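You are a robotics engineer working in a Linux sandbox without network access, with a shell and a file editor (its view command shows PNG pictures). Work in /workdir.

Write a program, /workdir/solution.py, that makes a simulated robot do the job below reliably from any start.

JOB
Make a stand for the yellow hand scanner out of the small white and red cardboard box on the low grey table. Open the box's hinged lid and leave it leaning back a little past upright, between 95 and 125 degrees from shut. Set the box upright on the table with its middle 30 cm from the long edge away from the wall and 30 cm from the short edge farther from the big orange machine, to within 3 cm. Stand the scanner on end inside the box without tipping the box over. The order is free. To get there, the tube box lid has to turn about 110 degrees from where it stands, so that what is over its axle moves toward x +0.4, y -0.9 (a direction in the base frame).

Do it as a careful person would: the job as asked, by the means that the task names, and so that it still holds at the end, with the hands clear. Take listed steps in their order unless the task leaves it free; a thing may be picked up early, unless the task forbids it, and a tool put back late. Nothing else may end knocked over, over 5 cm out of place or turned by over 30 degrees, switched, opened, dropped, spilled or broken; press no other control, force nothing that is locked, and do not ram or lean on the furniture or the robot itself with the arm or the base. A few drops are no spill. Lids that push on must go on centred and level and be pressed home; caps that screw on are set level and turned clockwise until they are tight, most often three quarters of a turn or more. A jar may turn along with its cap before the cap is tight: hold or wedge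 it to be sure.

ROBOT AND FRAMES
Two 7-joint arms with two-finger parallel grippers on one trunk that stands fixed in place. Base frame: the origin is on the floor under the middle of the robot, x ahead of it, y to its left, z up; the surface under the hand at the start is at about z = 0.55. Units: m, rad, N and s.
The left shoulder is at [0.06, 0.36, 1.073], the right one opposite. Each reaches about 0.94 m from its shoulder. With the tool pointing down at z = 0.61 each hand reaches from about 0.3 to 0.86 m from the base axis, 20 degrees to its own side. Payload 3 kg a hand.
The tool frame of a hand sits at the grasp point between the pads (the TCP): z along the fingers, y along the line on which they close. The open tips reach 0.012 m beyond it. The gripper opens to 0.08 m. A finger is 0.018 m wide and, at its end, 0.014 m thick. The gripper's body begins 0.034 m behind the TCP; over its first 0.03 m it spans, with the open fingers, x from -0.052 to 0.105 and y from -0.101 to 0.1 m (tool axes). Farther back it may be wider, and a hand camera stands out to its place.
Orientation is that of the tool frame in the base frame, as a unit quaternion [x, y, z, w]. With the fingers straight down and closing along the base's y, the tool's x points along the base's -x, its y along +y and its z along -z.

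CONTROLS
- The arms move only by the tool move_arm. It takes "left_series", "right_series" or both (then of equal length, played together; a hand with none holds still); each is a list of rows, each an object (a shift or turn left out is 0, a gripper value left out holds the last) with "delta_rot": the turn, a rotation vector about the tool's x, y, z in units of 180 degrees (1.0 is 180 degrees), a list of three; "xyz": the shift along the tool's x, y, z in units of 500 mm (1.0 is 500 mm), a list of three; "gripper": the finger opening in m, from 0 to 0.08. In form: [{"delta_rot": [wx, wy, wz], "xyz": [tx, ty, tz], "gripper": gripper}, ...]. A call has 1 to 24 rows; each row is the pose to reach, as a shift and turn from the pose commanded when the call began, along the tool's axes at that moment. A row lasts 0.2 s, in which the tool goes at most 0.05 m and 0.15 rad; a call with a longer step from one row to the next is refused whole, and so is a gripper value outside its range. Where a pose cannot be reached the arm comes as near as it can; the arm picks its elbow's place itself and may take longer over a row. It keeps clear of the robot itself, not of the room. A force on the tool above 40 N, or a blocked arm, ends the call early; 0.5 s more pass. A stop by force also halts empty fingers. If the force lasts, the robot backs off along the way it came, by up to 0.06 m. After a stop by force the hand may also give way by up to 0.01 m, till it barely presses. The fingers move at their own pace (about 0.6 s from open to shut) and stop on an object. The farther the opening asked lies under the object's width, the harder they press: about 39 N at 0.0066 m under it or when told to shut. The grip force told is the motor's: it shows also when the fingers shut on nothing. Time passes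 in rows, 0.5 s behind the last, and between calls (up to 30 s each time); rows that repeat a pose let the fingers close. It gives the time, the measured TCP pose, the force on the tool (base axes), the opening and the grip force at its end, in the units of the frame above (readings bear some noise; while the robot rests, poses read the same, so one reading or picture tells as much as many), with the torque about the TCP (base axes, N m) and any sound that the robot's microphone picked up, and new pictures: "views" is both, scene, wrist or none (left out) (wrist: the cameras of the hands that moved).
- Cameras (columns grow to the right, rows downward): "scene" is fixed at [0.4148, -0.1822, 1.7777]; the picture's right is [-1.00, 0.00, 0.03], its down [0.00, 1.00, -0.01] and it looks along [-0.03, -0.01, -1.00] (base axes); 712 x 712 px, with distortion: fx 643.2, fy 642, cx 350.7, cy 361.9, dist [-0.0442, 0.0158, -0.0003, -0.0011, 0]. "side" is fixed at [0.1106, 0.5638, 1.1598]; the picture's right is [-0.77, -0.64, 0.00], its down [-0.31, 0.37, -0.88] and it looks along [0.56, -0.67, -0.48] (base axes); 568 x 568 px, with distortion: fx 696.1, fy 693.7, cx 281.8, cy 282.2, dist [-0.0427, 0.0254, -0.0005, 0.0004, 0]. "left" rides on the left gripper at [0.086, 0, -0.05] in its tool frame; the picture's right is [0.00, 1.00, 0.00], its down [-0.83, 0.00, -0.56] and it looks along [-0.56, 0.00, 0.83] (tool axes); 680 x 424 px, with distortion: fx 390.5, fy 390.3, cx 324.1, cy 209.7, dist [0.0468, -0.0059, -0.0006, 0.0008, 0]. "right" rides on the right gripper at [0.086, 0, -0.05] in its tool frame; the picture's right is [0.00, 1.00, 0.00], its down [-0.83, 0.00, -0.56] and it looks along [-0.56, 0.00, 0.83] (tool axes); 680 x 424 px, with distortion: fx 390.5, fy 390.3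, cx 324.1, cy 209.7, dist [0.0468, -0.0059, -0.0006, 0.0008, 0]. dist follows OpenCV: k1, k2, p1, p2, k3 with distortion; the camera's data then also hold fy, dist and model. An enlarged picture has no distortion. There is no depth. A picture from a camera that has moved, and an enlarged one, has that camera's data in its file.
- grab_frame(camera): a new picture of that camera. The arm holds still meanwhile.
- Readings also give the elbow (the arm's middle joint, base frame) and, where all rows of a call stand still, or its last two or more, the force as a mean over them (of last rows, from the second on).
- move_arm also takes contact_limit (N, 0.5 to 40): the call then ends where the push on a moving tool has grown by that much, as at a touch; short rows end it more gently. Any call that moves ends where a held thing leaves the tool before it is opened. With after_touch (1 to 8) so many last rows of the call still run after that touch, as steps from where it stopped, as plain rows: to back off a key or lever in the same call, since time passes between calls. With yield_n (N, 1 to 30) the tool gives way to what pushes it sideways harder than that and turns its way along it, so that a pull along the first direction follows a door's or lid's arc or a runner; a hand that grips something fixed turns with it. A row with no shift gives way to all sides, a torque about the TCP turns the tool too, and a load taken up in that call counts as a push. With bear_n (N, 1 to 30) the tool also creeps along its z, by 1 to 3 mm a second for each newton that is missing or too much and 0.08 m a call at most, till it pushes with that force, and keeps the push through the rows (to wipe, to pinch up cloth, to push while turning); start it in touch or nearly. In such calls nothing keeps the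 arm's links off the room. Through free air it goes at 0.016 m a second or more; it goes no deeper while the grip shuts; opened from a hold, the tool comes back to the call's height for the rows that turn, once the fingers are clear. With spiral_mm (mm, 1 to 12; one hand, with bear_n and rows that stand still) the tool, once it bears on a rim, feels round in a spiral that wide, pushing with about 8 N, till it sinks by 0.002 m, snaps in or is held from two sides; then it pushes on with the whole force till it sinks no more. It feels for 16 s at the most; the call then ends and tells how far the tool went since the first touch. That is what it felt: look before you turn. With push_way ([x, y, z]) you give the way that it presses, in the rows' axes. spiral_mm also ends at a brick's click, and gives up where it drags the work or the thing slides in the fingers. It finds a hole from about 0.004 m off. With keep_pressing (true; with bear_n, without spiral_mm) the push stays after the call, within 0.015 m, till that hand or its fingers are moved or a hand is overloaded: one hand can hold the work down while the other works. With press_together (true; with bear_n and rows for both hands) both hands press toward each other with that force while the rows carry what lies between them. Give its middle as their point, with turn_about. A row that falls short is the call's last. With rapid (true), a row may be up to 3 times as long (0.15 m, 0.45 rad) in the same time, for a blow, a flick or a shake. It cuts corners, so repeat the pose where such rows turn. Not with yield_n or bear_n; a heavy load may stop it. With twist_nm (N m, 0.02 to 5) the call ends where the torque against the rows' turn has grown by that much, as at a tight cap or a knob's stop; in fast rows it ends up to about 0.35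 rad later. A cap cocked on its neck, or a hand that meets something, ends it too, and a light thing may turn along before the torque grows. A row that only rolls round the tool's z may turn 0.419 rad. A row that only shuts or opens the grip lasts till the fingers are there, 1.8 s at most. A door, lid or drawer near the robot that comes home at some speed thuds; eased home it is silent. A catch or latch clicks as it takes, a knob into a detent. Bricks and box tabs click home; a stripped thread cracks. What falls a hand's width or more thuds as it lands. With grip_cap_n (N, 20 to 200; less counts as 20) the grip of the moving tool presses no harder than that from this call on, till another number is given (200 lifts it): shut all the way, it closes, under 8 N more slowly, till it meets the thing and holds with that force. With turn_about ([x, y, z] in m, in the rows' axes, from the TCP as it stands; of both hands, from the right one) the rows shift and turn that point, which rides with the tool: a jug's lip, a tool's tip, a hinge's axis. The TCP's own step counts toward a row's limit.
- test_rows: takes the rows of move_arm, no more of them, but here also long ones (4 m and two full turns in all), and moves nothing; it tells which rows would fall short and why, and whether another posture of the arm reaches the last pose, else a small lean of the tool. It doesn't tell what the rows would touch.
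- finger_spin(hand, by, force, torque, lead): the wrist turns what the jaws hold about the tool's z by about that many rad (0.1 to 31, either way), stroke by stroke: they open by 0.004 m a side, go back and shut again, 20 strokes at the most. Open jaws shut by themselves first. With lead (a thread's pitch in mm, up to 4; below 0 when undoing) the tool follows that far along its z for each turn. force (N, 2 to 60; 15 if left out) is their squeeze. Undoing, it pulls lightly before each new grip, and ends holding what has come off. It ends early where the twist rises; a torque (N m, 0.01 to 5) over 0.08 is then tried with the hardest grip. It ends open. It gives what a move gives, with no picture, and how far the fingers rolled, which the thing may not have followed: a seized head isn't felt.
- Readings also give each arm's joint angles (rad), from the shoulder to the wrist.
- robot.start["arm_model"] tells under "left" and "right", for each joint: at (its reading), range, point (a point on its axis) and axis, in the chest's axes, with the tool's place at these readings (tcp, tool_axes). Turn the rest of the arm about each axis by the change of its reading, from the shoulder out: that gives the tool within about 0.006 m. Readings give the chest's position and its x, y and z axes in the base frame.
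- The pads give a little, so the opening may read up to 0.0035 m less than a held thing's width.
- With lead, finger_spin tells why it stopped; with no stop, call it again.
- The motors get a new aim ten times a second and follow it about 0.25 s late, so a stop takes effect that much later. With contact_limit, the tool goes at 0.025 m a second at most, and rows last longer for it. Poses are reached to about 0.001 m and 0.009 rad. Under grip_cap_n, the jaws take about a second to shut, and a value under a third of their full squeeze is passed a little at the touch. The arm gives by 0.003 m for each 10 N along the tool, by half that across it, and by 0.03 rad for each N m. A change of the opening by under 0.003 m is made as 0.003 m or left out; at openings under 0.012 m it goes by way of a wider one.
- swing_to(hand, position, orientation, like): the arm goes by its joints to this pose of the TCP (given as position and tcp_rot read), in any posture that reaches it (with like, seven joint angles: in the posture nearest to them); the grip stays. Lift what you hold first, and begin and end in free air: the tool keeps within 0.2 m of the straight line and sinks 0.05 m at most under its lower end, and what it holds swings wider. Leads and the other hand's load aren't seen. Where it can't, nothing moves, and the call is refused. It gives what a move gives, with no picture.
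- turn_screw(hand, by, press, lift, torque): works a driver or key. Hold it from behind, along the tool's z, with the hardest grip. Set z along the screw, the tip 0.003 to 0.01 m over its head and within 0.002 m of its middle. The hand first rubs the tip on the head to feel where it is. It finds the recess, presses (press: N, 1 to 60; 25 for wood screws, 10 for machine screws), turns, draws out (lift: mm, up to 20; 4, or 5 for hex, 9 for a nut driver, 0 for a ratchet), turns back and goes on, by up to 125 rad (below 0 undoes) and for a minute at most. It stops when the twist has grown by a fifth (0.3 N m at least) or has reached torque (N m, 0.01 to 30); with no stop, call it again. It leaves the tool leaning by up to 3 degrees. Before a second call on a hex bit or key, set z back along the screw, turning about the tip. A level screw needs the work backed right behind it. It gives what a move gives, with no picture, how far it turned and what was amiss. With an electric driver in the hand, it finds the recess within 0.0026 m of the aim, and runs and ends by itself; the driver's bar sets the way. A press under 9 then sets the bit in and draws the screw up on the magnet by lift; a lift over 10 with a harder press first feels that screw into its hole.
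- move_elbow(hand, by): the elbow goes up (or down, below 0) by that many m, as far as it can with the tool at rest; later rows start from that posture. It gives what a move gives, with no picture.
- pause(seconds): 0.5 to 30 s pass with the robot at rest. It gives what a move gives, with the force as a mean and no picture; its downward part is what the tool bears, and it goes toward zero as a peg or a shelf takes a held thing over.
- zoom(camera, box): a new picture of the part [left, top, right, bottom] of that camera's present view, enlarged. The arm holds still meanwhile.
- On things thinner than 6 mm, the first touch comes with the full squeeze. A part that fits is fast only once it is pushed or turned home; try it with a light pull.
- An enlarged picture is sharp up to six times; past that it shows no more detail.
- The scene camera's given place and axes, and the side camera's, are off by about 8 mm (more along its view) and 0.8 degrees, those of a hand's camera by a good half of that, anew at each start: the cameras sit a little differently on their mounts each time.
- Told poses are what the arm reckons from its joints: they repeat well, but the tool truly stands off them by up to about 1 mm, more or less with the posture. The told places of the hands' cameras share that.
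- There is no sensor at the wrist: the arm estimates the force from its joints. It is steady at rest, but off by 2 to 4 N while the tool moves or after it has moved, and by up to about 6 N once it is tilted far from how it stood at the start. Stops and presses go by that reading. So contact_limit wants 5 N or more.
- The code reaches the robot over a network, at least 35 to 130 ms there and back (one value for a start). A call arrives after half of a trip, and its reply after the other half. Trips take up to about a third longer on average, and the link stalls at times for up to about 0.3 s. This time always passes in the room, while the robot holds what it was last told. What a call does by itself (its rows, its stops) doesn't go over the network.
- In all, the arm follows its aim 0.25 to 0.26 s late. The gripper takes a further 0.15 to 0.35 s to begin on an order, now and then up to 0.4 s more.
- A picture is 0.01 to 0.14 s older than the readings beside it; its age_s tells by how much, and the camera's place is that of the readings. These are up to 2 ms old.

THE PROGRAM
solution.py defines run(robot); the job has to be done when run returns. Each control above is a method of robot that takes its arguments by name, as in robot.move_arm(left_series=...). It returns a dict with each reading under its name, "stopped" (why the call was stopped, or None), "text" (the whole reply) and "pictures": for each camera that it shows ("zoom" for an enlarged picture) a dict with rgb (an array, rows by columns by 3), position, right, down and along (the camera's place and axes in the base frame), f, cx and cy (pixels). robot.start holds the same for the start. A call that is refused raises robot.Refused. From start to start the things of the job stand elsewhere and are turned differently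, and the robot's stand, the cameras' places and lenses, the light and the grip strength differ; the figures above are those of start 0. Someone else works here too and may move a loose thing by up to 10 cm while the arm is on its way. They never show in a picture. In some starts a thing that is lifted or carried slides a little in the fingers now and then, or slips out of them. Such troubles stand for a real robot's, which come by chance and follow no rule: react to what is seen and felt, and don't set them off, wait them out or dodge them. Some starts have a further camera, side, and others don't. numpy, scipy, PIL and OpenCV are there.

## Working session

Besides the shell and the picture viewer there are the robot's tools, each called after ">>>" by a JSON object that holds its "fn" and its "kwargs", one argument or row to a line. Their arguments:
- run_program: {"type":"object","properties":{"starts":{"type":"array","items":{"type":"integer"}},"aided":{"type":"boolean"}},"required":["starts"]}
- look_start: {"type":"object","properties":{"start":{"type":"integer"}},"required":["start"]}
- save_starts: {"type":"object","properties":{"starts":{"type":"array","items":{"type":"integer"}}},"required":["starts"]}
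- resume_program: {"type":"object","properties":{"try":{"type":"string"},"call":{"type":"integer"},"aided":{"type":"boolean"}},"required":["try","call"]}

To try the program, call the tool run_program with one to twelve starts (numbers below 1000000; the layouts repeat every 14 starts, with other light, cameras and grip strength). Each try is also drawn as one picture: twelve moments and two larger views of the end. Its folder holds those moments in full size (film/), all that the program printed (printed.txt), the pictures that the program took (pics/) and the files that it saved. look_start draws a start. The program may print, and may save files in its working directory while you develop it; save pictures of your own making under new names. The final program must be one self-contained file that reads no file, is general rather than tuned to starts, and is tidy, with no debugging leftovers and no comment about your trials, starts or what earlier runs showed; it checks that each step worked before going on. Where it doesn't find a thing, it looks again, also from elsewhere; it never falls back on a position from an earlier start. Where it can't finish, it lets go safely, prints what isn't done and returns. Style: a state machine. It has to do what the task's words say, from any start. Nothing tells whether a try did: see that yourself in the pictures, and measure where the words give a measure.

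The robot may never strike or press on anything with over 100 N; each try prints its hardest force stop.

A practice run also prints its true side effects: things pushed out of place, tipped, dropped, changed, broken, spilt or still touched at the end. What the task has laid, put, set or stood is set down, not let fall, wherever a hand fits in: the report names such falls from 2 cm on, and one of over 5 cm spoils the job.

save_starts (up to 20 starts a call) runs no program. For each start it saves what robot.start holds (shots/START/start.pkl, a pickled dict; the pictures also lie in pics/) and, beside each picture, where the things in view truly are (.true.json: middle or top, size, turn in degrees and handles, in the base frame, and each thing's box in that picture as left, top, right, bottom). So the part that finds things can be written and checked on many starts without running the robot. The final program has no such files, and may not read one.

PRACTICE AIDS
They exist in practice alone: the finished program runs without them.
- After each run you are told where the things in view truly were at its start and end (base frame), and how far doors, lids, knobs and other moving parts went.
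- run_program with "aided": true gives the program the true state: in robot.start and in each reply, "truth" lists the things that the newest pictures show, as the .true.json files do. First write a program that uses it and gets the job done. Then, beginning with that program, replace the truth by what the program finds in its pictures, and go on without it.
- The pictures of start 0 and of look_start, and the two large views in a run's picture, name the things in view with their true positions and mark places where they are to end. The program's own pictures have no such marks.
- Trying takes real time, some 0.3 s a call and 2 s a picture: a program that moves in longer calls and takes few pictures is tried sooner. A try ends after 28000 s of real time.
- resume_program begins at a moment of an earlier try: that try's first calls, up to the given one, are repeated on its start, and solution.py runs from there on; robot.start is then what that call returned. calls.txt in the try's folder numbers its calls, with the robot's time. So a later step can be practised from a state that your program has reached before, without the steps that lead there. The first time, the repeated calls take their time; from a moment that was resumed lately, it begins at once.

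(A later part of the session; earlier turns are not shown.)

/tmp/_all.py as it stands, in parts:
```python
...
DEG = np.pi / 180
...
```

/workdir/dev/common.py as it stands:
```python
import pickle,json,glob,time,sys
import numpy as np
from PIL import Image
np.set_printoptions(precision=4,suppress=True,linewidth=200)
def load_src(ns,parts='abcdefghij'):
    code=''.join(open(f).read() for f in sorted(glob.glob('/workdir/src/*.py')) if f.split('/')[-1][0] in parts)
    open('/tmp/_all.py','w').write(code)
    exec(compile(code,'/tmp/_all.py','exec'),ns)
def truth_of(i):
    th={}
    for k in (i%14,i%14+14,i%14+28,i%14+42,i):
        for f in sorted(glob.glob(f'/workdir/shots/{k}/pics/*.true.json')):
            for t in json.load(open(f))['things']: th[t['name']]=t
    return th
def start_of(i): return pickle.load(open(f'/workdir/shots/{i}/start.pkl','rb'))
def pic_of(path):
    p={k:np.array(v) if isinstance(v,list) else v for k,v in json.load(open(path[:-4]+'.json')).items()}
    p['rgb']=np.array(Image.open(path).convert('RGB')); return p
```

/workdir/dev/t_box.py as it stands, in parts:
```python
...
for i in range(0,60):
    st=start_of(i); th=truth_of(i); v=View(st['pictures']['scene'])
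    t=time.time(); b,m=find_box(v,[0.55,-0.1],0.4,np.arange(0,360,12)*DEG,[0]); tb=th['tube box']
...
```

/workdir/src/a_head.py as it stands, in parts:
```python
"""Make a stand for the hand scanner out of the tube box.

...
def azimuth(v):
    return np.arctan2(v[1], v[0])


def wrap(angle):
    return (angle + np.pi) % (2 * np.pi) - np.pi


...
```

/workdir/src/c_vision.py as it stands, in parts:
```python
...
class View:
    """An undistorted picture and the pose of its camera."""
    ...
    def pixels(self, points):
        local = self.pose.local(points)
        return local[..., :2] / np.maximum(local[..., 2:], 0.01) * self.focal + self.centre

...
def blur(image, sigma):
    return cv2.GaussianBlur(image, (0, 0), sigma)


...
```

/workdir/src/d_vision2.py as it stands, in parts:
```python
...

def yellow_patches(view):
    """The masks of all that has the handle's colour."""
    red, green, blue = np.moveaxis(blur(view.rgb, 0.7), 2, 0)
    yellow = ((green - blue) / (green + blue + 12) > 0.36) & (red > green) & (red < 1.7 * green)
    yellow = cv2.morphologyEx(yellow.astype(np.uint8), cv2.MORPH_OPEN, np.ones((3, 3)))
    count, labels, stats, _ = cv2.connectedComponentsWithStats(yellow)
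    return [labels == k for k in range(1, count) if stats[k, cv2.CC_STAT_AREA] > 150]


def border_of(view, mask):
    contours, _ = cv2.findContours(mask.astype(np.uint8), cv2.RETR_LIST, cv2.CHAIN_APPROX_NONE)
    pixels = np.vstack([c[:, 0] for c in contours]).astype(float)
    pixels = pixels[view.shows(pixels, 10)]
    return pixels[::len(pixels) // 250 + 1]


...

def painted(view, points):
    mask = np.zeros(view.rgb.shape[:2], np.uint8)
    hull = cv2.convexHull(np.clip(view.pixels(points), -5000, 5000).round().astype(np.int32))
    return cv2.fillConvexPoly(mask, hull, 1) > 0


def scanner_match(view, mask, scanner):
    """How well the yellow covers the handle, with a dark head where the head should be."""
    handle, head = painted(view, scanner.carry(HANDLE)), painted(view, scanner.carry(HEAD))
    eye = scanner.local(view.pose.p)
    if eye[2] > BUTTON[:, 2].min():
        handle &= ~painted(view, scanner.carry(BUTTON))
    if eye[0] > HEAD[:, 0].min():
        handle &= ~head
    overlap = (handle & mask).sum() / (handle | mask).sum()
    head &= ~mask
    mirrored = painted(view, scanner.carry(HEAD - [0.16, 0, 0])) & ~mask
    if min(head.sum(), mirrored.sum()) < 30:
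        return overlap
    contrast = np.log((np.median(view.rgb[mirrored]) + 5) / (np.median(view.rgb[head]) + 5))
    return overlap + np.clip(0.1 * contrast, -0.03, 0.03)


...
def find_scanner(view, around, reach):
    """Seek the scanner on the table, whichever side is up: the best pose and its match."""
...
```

View /workdir/view/m.png

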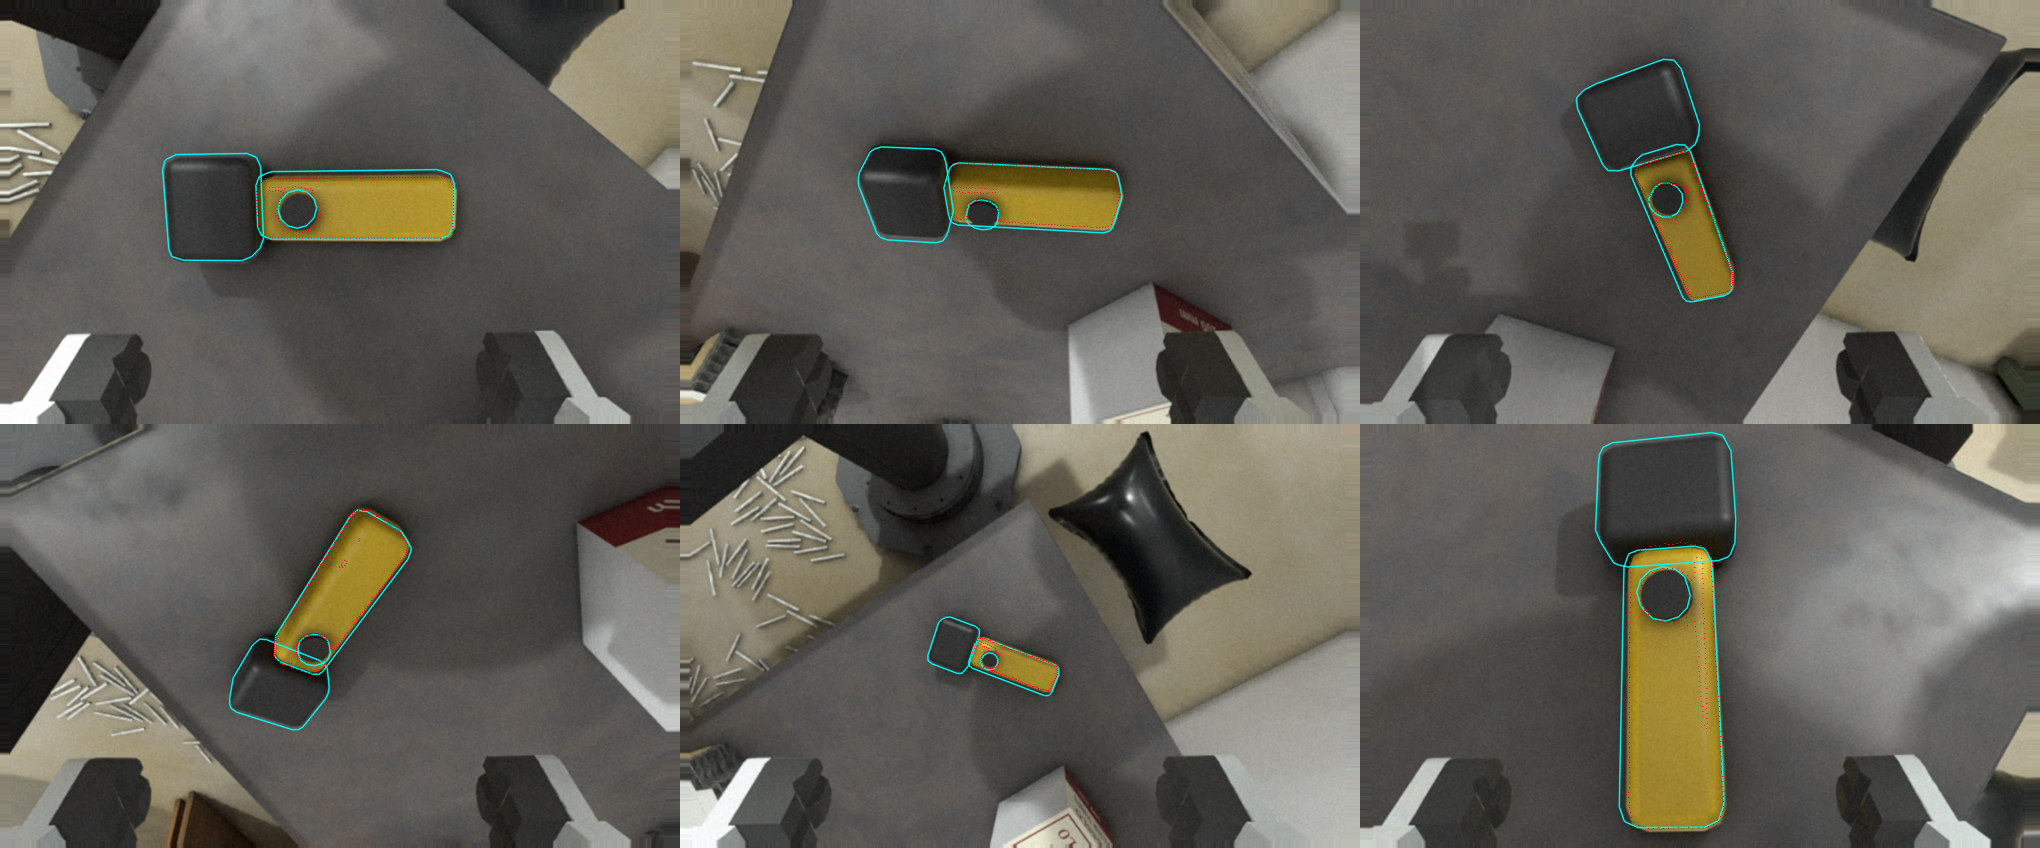

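```bash
cd /workdir; python3 - <<'EOF'
s=open('src/d_vision2.py').read()
old=s[s.index('def yellow_patches'):s.index('def border_of')]
new='''def hull_mask(view, pixels):
    mask = np.zeros(view.rgb.shape[:2], np.uint8)
    hull = cv2.convexHull(np.clip(pixels, -5000, 5000).round().astype(np.int32))
    return cv2.fillConvexPoly(mask, hull, 1) > 0


def yellow_patches(view):
    """The masks of all that has the handle's colour, each with its highlights filled in."""
    red, green, blue = np.moveaxis(blur(view.rgb, 0.7), 2, 0)
    depth = (green - blue) / (green + blue + 12) * (red > 0.95 * green) * (red < 1.7 * green)
    cores = cv2.morphologyEx((depth > 0.36).astype(np.uint8), cv2.MORPH_OPEN, np.ones((3, 3)))
    count, labels, stats, _ = cv2.connectedComponentsWithStats(cv2.dilate(cores, np.ones((5, 5))))
    patches = []
    for k in range(1, count):
        if stats[k, cv2.CC_STAT_AREA] > 300:
            yellow = (labels == k) & (depth > 0.27)
            bright = red > 0.9 * np.median(red[yellow])
            patches.append(yellow | bright & hull_mask(view, np.argwhere(yellow)[:, ::-1]))
    return patches


'''
s=s.replace(old,new)
old=s[s.index('def painted'):s.index('def scanner_match')]
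s=s.replace(old,'''def painted(view, points):
    return hull_mask(view, view.pixels(points))


''')
open('src/d_vision2.py','w').write(s)
EOF
python3 dev/t_sc.py | tail -1
cat > dev/t_sc2.py <<'EOF'
from common import *
load_src(globals())
tiles=[]
for i in range(60):
    st=start_of(i); th=truth_of(i); ts=th['hand scanner']; line=f'{i:2d}'
    for cam in ('scene','side'):
        if cam not in st['pictures']: continue
        v=View(st['pictures'][cam]); t=time.time(); s,m=find_scanner(v,np.array([0.55,0]),0.5)
        if s is None: line+=f' | {cam} none'
        else: line+=f" | {cam} {np.round((s.p-ts['centre'])*1000)} {wrap(azimuth(s.R[:,0])-ts['yaw']*DEG)/DEG:.0f} up {s.R[2,2]:.0f} m {m:.2f}"
        if cam=='scene':
            im=v.rgb.astype(np.uint8).copy()
            for mask in yellow_patches(v):
                for p in border_of(v,mask).astype(int): im[p[1],p[0]]=(255,0,0)
            u=np.clip(v.pixels(np.array(ts['centre'])).astype(int),80,v.size-80)
            tile=cv2.resize(im[u[1]-80:u[1]+80,u[0]-80:u[0]+80],(200,200)); cv2.putText(tile,str(i),(3,15),0,0.5,(255,0,0),2); tiles.append(tile)
    print(line)
Image.fromarray(np.vstack([np.hstack(tiles[k:k+10]) for k in range(0,60,10)])).save('view/m.png')
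EOF
python3 dev/t_sc2.py
```

```text
[ 1.7431  0.9624  0.1808  0.1009  0.0435 -1.8844  1.3507 -0.5542 -1.0934  0.3516 -0.2783]
 0 | scene [-39.   4.  62.] -79 up 0 m 0.74 | side [ 2. -4.  0.] 2 up 1 m 0.94
 1 | scene [27.  3.  0.] -0 up 1 m 0.79 | side [-2.  3.  0.] -0 up 1 m 0.93
 2 | scene [9. 2. 0.] -2 up 1 m 0.93 | side [ 10. -26.   0.] -2 up 1 m 0.98
 3 | scene [13. -5.  0.] -0 up 1 m 0.95 | side [-132.  345.   62.] -125 up 0 m 0.69
 4 | scene [-31. -63.  12.] -173 up -0 m 0.76 | side [ 1. -9.  0.] -1 up 1 m 0.97
 5 | scene [ 6. -9.  0.] 3 up 1 m 0.82 | side [  2. -19.   0.] -1 up 1 m 0.92
 6 | scene [ -5. -15.   0.] 1 up 1 m 0.92 | side [ 6. -6.  0.] 2 up 1 m 0.99
 7 | scene [-18.  12.  12.] 0 up -0 m 0.72 | side [-3. 29. 12.] -0 up -0 m 0.83
 8 | scene [2. 8. 0.] 2 up 1 m 0.90 | side [ -1. -19.   0.] -1 up 1 m 0.94
 9 | scene [-4. -0.  0.] 1 up 1 m 0.87 | side none
10 | scene [-1.  5.  0.] -1 up 1 m 0.92 | side [ -2. -11.   0.] 1 up 1 m 0.99
11 | scene [-1. -8.  0.] 1 up -1 m 0.89 | side [-20.  32.  12.] 5 up -0 m 0.79
12 | scene [9. 1. 0.] -1 up 1 m 0.91 | side [-6. 10. 12.] 2 up 0 m 0.87
13 | scene [4. 8. 0.] 2 up 1 m 0.89 | side [-11.  -7.   0.] -3 up 1 m 0.96
14 | scene [-13.  10.  62.] 171 up 0 m 0.71 | side [-6.  4.  0.] 3 up 1 m 0.88
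15 | scene [-14.   6.   0.] 0 up 1 m 0.77 | side [-5. -2.  0.] -0 up 1 m 0.96
16 | scene [ 22. -11.   0.] -1 up -1 m 0.64 | side [-4.  4.  0.] -3 up 1 m 0.98
17 | scene [-4.  3.  0.] -4 up 1 m 0.89 | side [  2. -14.   0.] -3 up 1 m 0.81
18 | scene [8. 8. 0.] -1 up 1 m 0.94 | side [ 14. -19.   0.] -1 up 1 m 0.98
19 | scene [17. 14.  0.] 3 up 1 m 0.89 | side [-3. -1.  0.] -0 up 1 m 0.91
20 | scene [12. -7.  0.] 1 up 1 m 0.84 | side [-3. -1.  0.] 1 up 1 m 0.98
21 | scene [-17.  -9.  12.] -2 up -0 m 0.61 | side [2. 4. 0.] 4 up 1 m 0.89
22 | scene [-12.  -6.   0.] 0 up 1 m 0.68 | side [-13.  14.   0.] 2 up 1 m 0.91
23 | scene [-5. -5.  0.] -1 up 1 m 0.90 | side [-5.  2.  0.] 2 up 1 m 0.98
24 | scene [-5. 10.  0.] -2 up 1 m 0.88 | side [-5. -2.  0.] 1 up 1 m 0.98
25 | scene [ 3. 16.  0.] -1 up 1 m 0.92 | side [-8. 13. 12.] -6 up -0 m 0.79
26 | scene [ 46. -46.  12.] -179 up -0 m 0.73 | side [-20.  37.  12.] 2 up 0 m 0.85
27 | scene [  9. -15.   0.] 1 up 1 m 0.94 | side [ 0. -3.  0.] -2 up 1 m 0.97
28 | scene [-20.  21.  62.] -98 up 0 m 0.88 | side [-2. -9.  0.] 1 up 1 m 0.84
29 | scene [-10.  11.   0.] 0 up 1 m 0.88 | side [-1.  2.  0.] 0 up 1 m 0.91
30 | scene [ 5.  3. 12.] -0 up -0 m 0.83 | side [3. 5. 0.] -4 up 1 m 0.93
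31 | scene [1. 2. 0.] -0 up 1 m 0.95 | side [-1.  7.  0.] -3 up 1 m 0.83
32 | scene [-2.  1.  0.] -0 up 1 m 0.94 | side [ 9. -6.  0.] -0 up 1 m 0.96
33 | scene [18. 26. 62.] -92 up 0 m 0.62 | side [ 2. -6.  0.] 2 up 1 m 0.87
34 | scene [ -3. -25.  12.] 2 up 0 m 0.82 | side [ 0. -8.  0.] 1 up 1 m 0.97
35 | scene [-1. -2.  0.] -2 up 1 m 0.91 | side [ 3. -2.  0.] 1 up 1 m 0.91
36 | scene [ 6. -6.  0.] 1 up 1 m 0.89 | side [  5. -10.   0.] -0 up 1 m 0.97
37 | scene [ 11. -16.  12.] 1 up -0 m 0.68 | side [ -3. -11.   0.] 2 up 1 m 0.98
38 | scene [ 8. 14. 12.] 1 up 0 m 0.76 | side [-2. -9.  0.] 3 up 1 m 0.96
39 | scene [-4. 15.  0.] -0 up 1 m 0.91 | side [ 8. -6.  0.] 1 up 1 m 0.87
40 | scene [-13.   1.   0.] -0 up 1 m 0.78 | side [-180.  218.   62.] -162 up 0 m 0.79
41 | scene [-28.   4.  62.] 94 up 0 m 0.88 | side [ 2. -8.  0.] -2 up 1 m 0.97
42 | scene [-1. 22.  0.] -3 up 1 m 0.91 | side [  8. -10.   0.] 1 up 1 m 0.94
43 | scene [-3. 14.  0.] 1 up 1 m 0.76 | side [-6. 23.  0.] 1 up 1 m 0.93
44 | scene [ 5. 16.  0.] -3 up 1 m 0.91 | side [ -0. -22.   0.] -4 up 1 m 0.96
45 | scene [ -3. -11.   0.] 0 up 1 m 0.90 | side [ 0. -4.  0.] -4 up -1 m 0.74
46 | scene [  2. -12.  12.] -0 up -0 m 0.47 | side [-6.  8.  0.] -1 up 1 m 0.95
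47 | scene [-15.   9.   0.] 5 up 1 m 0.85 | side [-2. -2.  0.] 2 up 1 m 0.89
48 | scene [-28.   2.   0.] 1 up 1 m 0.84 | side [2. 2. 0.] 1 up 1 m 0.97
49 | scene [21. -8.  0.] -1 up 1 m 0.93 | side [-4.  7.  0.] 1 up 1 m 0.91
50 | scene none | side [-3. -2.  0.] -1 up 1 m 0.92
51 | scene [  3. -10.   0.] 1 up 1 m 0.90 | side [3. 4. 0.] -2 up 1 m 0.95
52 | scene [-1. -9.  0.] -2 up 1 m 0.89 | side [ 2. -1.  0.] 0 up 1 m 1.00
53 | scene [ 0. -3.  0.] -3 up 1 m 0.89 | side [-2. 17.  0.] -2 up 1 m 0.97
54 | scene [ 8. -1.  0.] -3 up 1 m 0.91 | side [-15.  38.  12.] 1 up 0 m 0.83
55 | scene none | side [-0.  2.  0.] -2 up 1 m 0.96
56 | scene [ 5. -2.  0.] -1 up 1 m 0.97 | side [-5. -2.  0.] 1 up 1 m 0.92
57 | scene [-7. -4.  0.] -0 up 1 m 0.96 | side [-2. 12.  0.] -0 up 1 m 0.91
58 | scene [1. 6. 0.] -3 up 1 m 0.87 | side [1. 1. 0.] -1 up 1 m 0.93
59 | scene [ 9. 10. 12.] -0 up -0 m 0.75 | side [ 0. -6.  0.] -1 up 1 m 0.84
```

View /workdir/view/m.png

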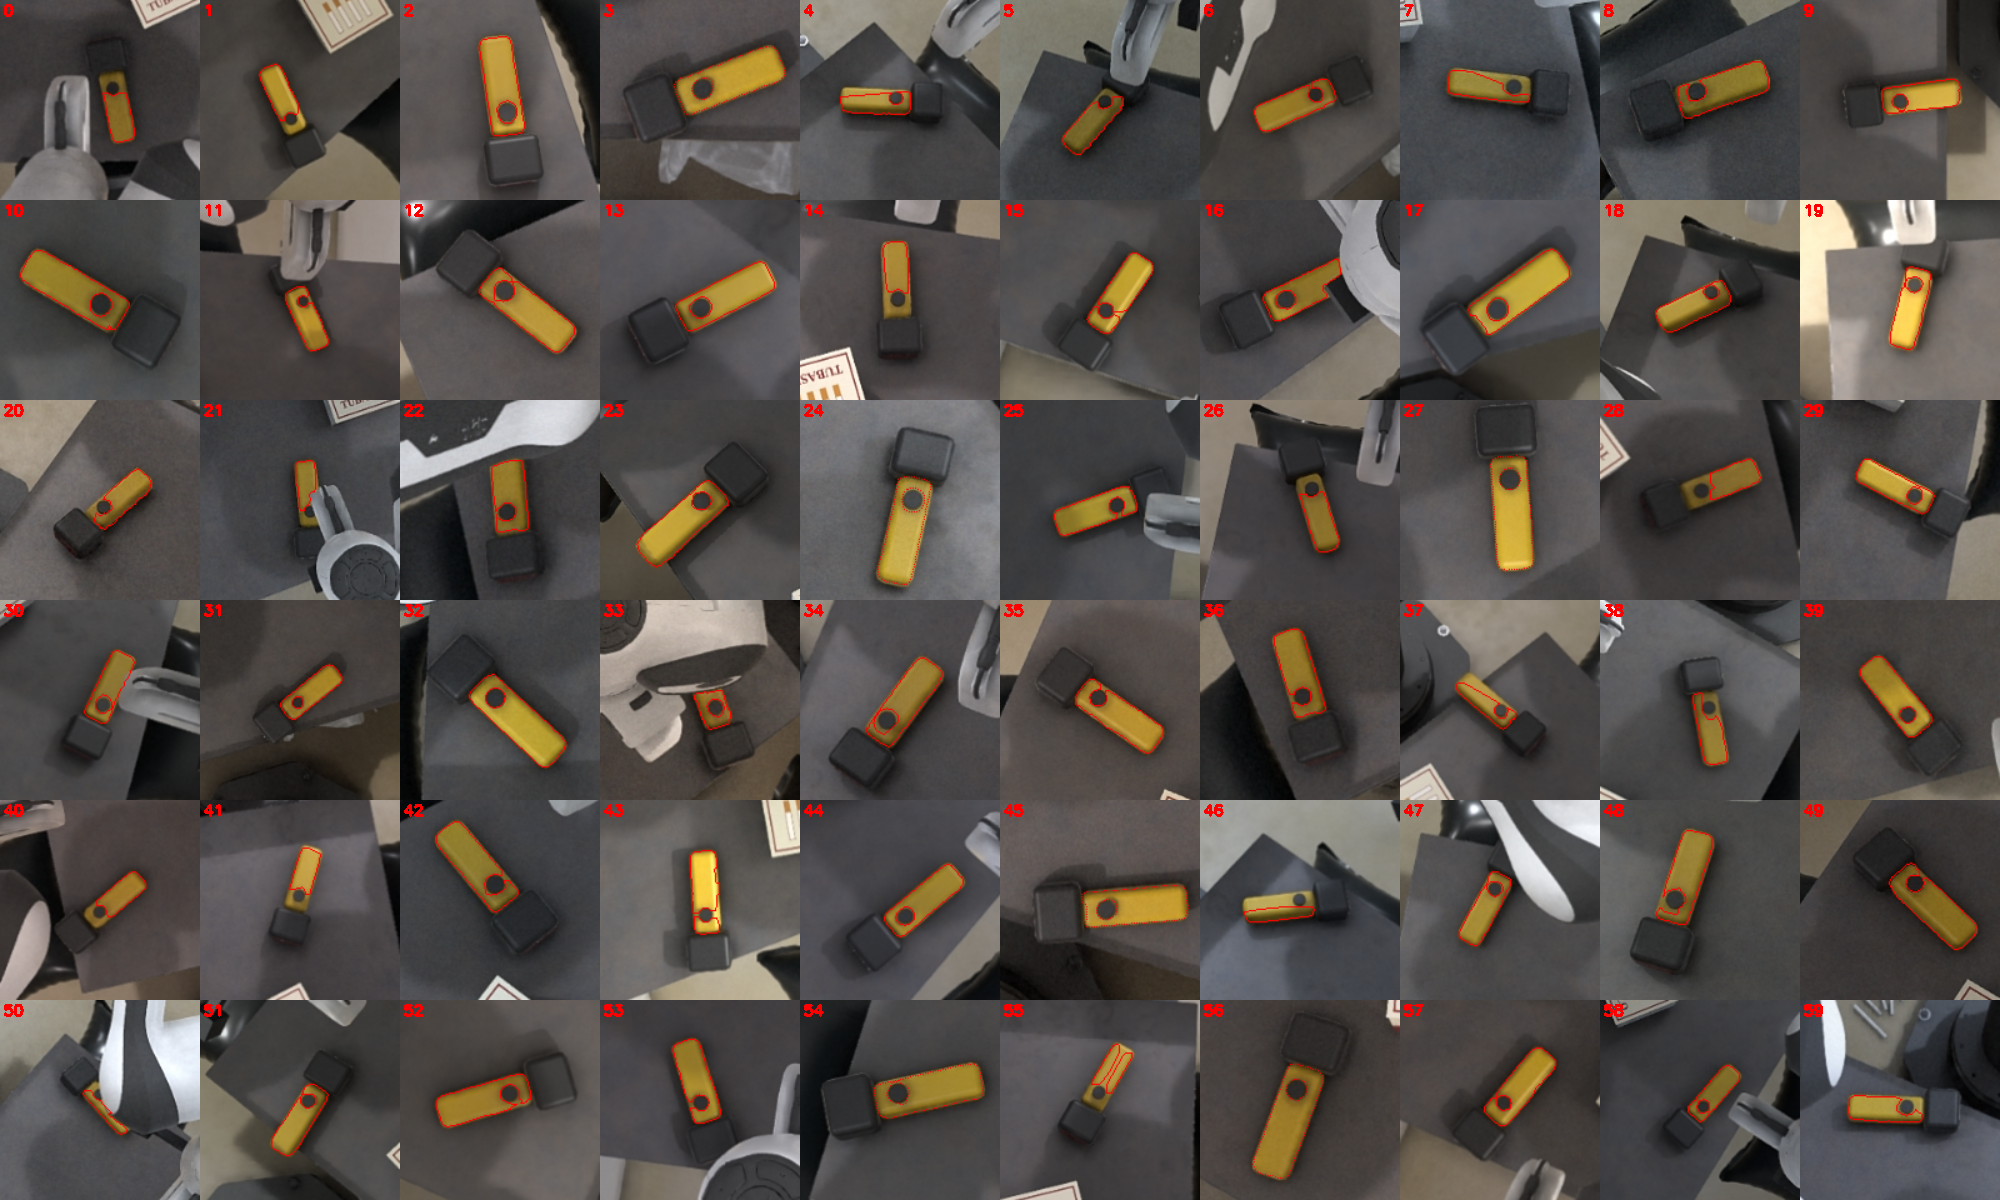

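```bash
cd /workdir; cat > dev/t_col.py <<'EOF'
from common import *
load_src(globals())
tiles=[]
for i in range(60):
    st=start_of(i); th=truth_of(i); ts=th['hand scanner']
    v=View(st['pictures']['scene'])
    rgb=blur(v.rgb,0.7)
    r,g,b=np.moveaxis(rgb,2,0); d=(g-b)/(g+b+12)
    u=np.clip(v.pixels(np.array(ts['centre'])).astype(int),80,v.size-80)
    sl=(slice(u[1]-80,u[1]+80),slice(u[0]-80,u[0]+80))
    t=cv2.applyColorMap(np.clip(d[sl]/0.6*255,0,255).astype(np.uint8),cv2.COLORMAP_TURBO)[...,::-1]
    tile=cv2.resize(t,(200,200)); cv2.putText(tile,str(i),(3,15),0,0.5,(255,255,255),2); tiles.append(tile)
    m=cv2.erode((d[sl]>0.22).astype(np.uint8),np.ones((3,3)))>0
    print(i,'med %.2f p10 %.2f  r/g %.2f..%.2f  bg med %.2f'%(np.median(d[sl][m]),np.percentile(d[sl][m],10),*np.percentile((r/g)[sl][m],[5,95]),np.median(d[sl])),end=' | ' if i%2==0 else '\n')
bar=cv2.applyColorMap(np.tile(np.linspace(0,255,2000).astype(np.uint8),(30,1)),cv2.COLORMAP_TURBO)[...,::-1]
Image.fromarray(np.vstack([np.hstack(tiles[k:k+10]) for k in range(0,60,10)]+[bar])).save('view/m.png')
EOF
python3 dev/t_col.py
```

```text
0 med 0.41 p10 0.34  r/g 1.23..1.28  bg med -0.00 | 1 med 0.47 p10 0.36  r/g 1.19..1.25  bg med 0.03
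2 med 0.40 p10 0.38  r/g 1.22..1.27  bg med 0.01 | 3 med 0.48 p10 0.40  r/g 1.22..1.26  bg med 0.00
4 med 0.36 p10 0.32  r/g 1.15..1.26  bg med -0.01 | 5 med 0.38 p10 0.32  r/g 1.13..1.19  bg med -0.01
6 med 0.45 p10 0.36  r/g 1.21..1.26  bg med 0.02 | 7 med 0.36 p10 0.32  r/g 1.11..1.17  bg med -0.03
8 med 0.43 p10 0.36  r/g 1.13..1.20  bg med -0.02 | 9 med 0.41 p10 0.35  r/g 1.19..1.28  bg med 0.01
10 med 0.46 p10 0.38  r/g 1.16..1.20  bg med 0.00 | 11 med 0.47 p10 0.38  r/g 1.26..1.30  bg med 0.01
12 med 0.42 p10 0.37  r/g 1.23..1.27  bg med 0.00 | 13 med 0.40 p10 0.37  r/g 1.18..1.23  bg med -0.02
14 med 0.39 p10 0.33  r/g 1.23..1.27  bg med -0.00 | 15 med 0.48 p10 0.37  r/g 1.17..1.21  bg med 0.00
16 med 0.43 p10 0.38  r/g 1.19..1.24  bg med -0.01 | 17 med 0.46 p10 0.38  r/g 1.14..1.19  bg med -0.02
18 med 0.39 p10 0.35  r/g 1.18..1.29  bg med 0.01 | 19 med 0.40 p10 0.34  r/g 1.17..1.27  bg med 0.02
20 med 0.40 p10 0.33  r/g 1.22..1.30  bg med 0.01 | 21 med 0.41 p10 0.35  r/g 1.15..1.20  bg med -0.02
22 med 0.44 p10 0.35  r/g 1.18..1.25  bg med -0.01 | 23 med 0.45 p10 0.38  r/g 1.18..1.25  bg med 0.01
24 med 0.36 p10 0.33  r/g 1.15..1.21  bg med -0.01 | 25 med 0.46 p10 0.38  r/g 1.15..1.19  bg med -0.02
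26 med 0.40 p10 0.34  r/g 1.22..1.27  bg med -0.01 | 27 med 0.46 p10 0.39  r/g 1.18..1.23  bg med -0.00
28 med 0.37 p10 0.33  r/g 1.22..1.26  bg med 0.00 | 29 med 0.43 p10 0.32  r/g 1.16..1.23  bg med -0.00
30 med 0.37 p10 0.35  r/g 1.19..1.23  bg med -0.00 | 31 med 0.48 p10 0.39  r/g 1.24..1.28  bg med 0.03
32 med 0.48 p10 0.41  r/g 1.14..1.19  bg med -0.01 | 33 med 0.38 p10 0.32  r/g 1.26..1.34  bg med 0.03
34 med 0.37 p10 0.32  r/g 1.20..1.26  bg med -0.01 | 35 med 0.45 p10 0.37  r/g 1.25..1.30  bg med 0.02
36 med 0.45 p10 0.36  r/g 1.22..1.30  bg med 0.01 | 37 med 0.34 p10 0.32  r/g 1.19..1.30  bg med 0.00
38 med 0.39 p10 0.33  r/g 1.18..1.23  bg med -0.01 | 39 med 0.49 p10 0.40  r/g 1.20..1.25  bg med 0.01
40 med 0.42 p10 0.36  r/g 1.29..1.34  bg med 0.01 | 41 med 0.37 p10 0.34  r/g 1.21..1.25  bg med -0.02
42 med 0.41 p10 0.36  r/g 1.14..1.18  bg med -0.02 | 43 med 0.46 p10 0.35  r/g 1.07..1.21  bg med 0.02
44 med 0.42 p10 0.38  r/g 1.19..1.22  bg med -0.03 | 45 med 0.47 p10 0.38  r/g 1.23..1.30  bg med 0.02
46 med 0.33 p10 0.28  r/g 1.11..1.21  bg med -0.03 | 47 med 0.41 p10 0.35  r/g 1.18..1.22  bg med -0.00
48 med 0.39 p10 0.34  r/g 1.16..1.22  bg med 0.01 | 49 med 0.49 p10 0.39  r/g 1.23..1.29  bg med 0.01
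50 med 0.39 p10 0.30  r/g 1.15..1.22  bg med -0.02 | 51 med 0.42 p10 0.36  r/g 1.17..1.25  bg med 0.01
52 med 0.44 p10 0.35  r/g 1.23..1.28  bg med 0.02 | 53 med 0.46 p10 0.39  r/g 1.20..1.24  bg med -0.02
54 med 0.44 p10 0.37  r/g 1.18..1.24  bg med -0.01 | 55 med 0.36 p10 0.33  r/g 1.20..1.24  bg med -0.01
56 med 0.46 p10 0.38  r/g 1.25..1.30  bg med 0.02 | 57 med 0.48 p10 0.37  r/g 1.22..1.28  bg med 0.02
58 med 0.41 p10 0.37  r/g 1.15..1.19  bg med -0.02 | 59 med 0.39 p10 0.32  r/g 1.12..1.19  bg med -0.04
```

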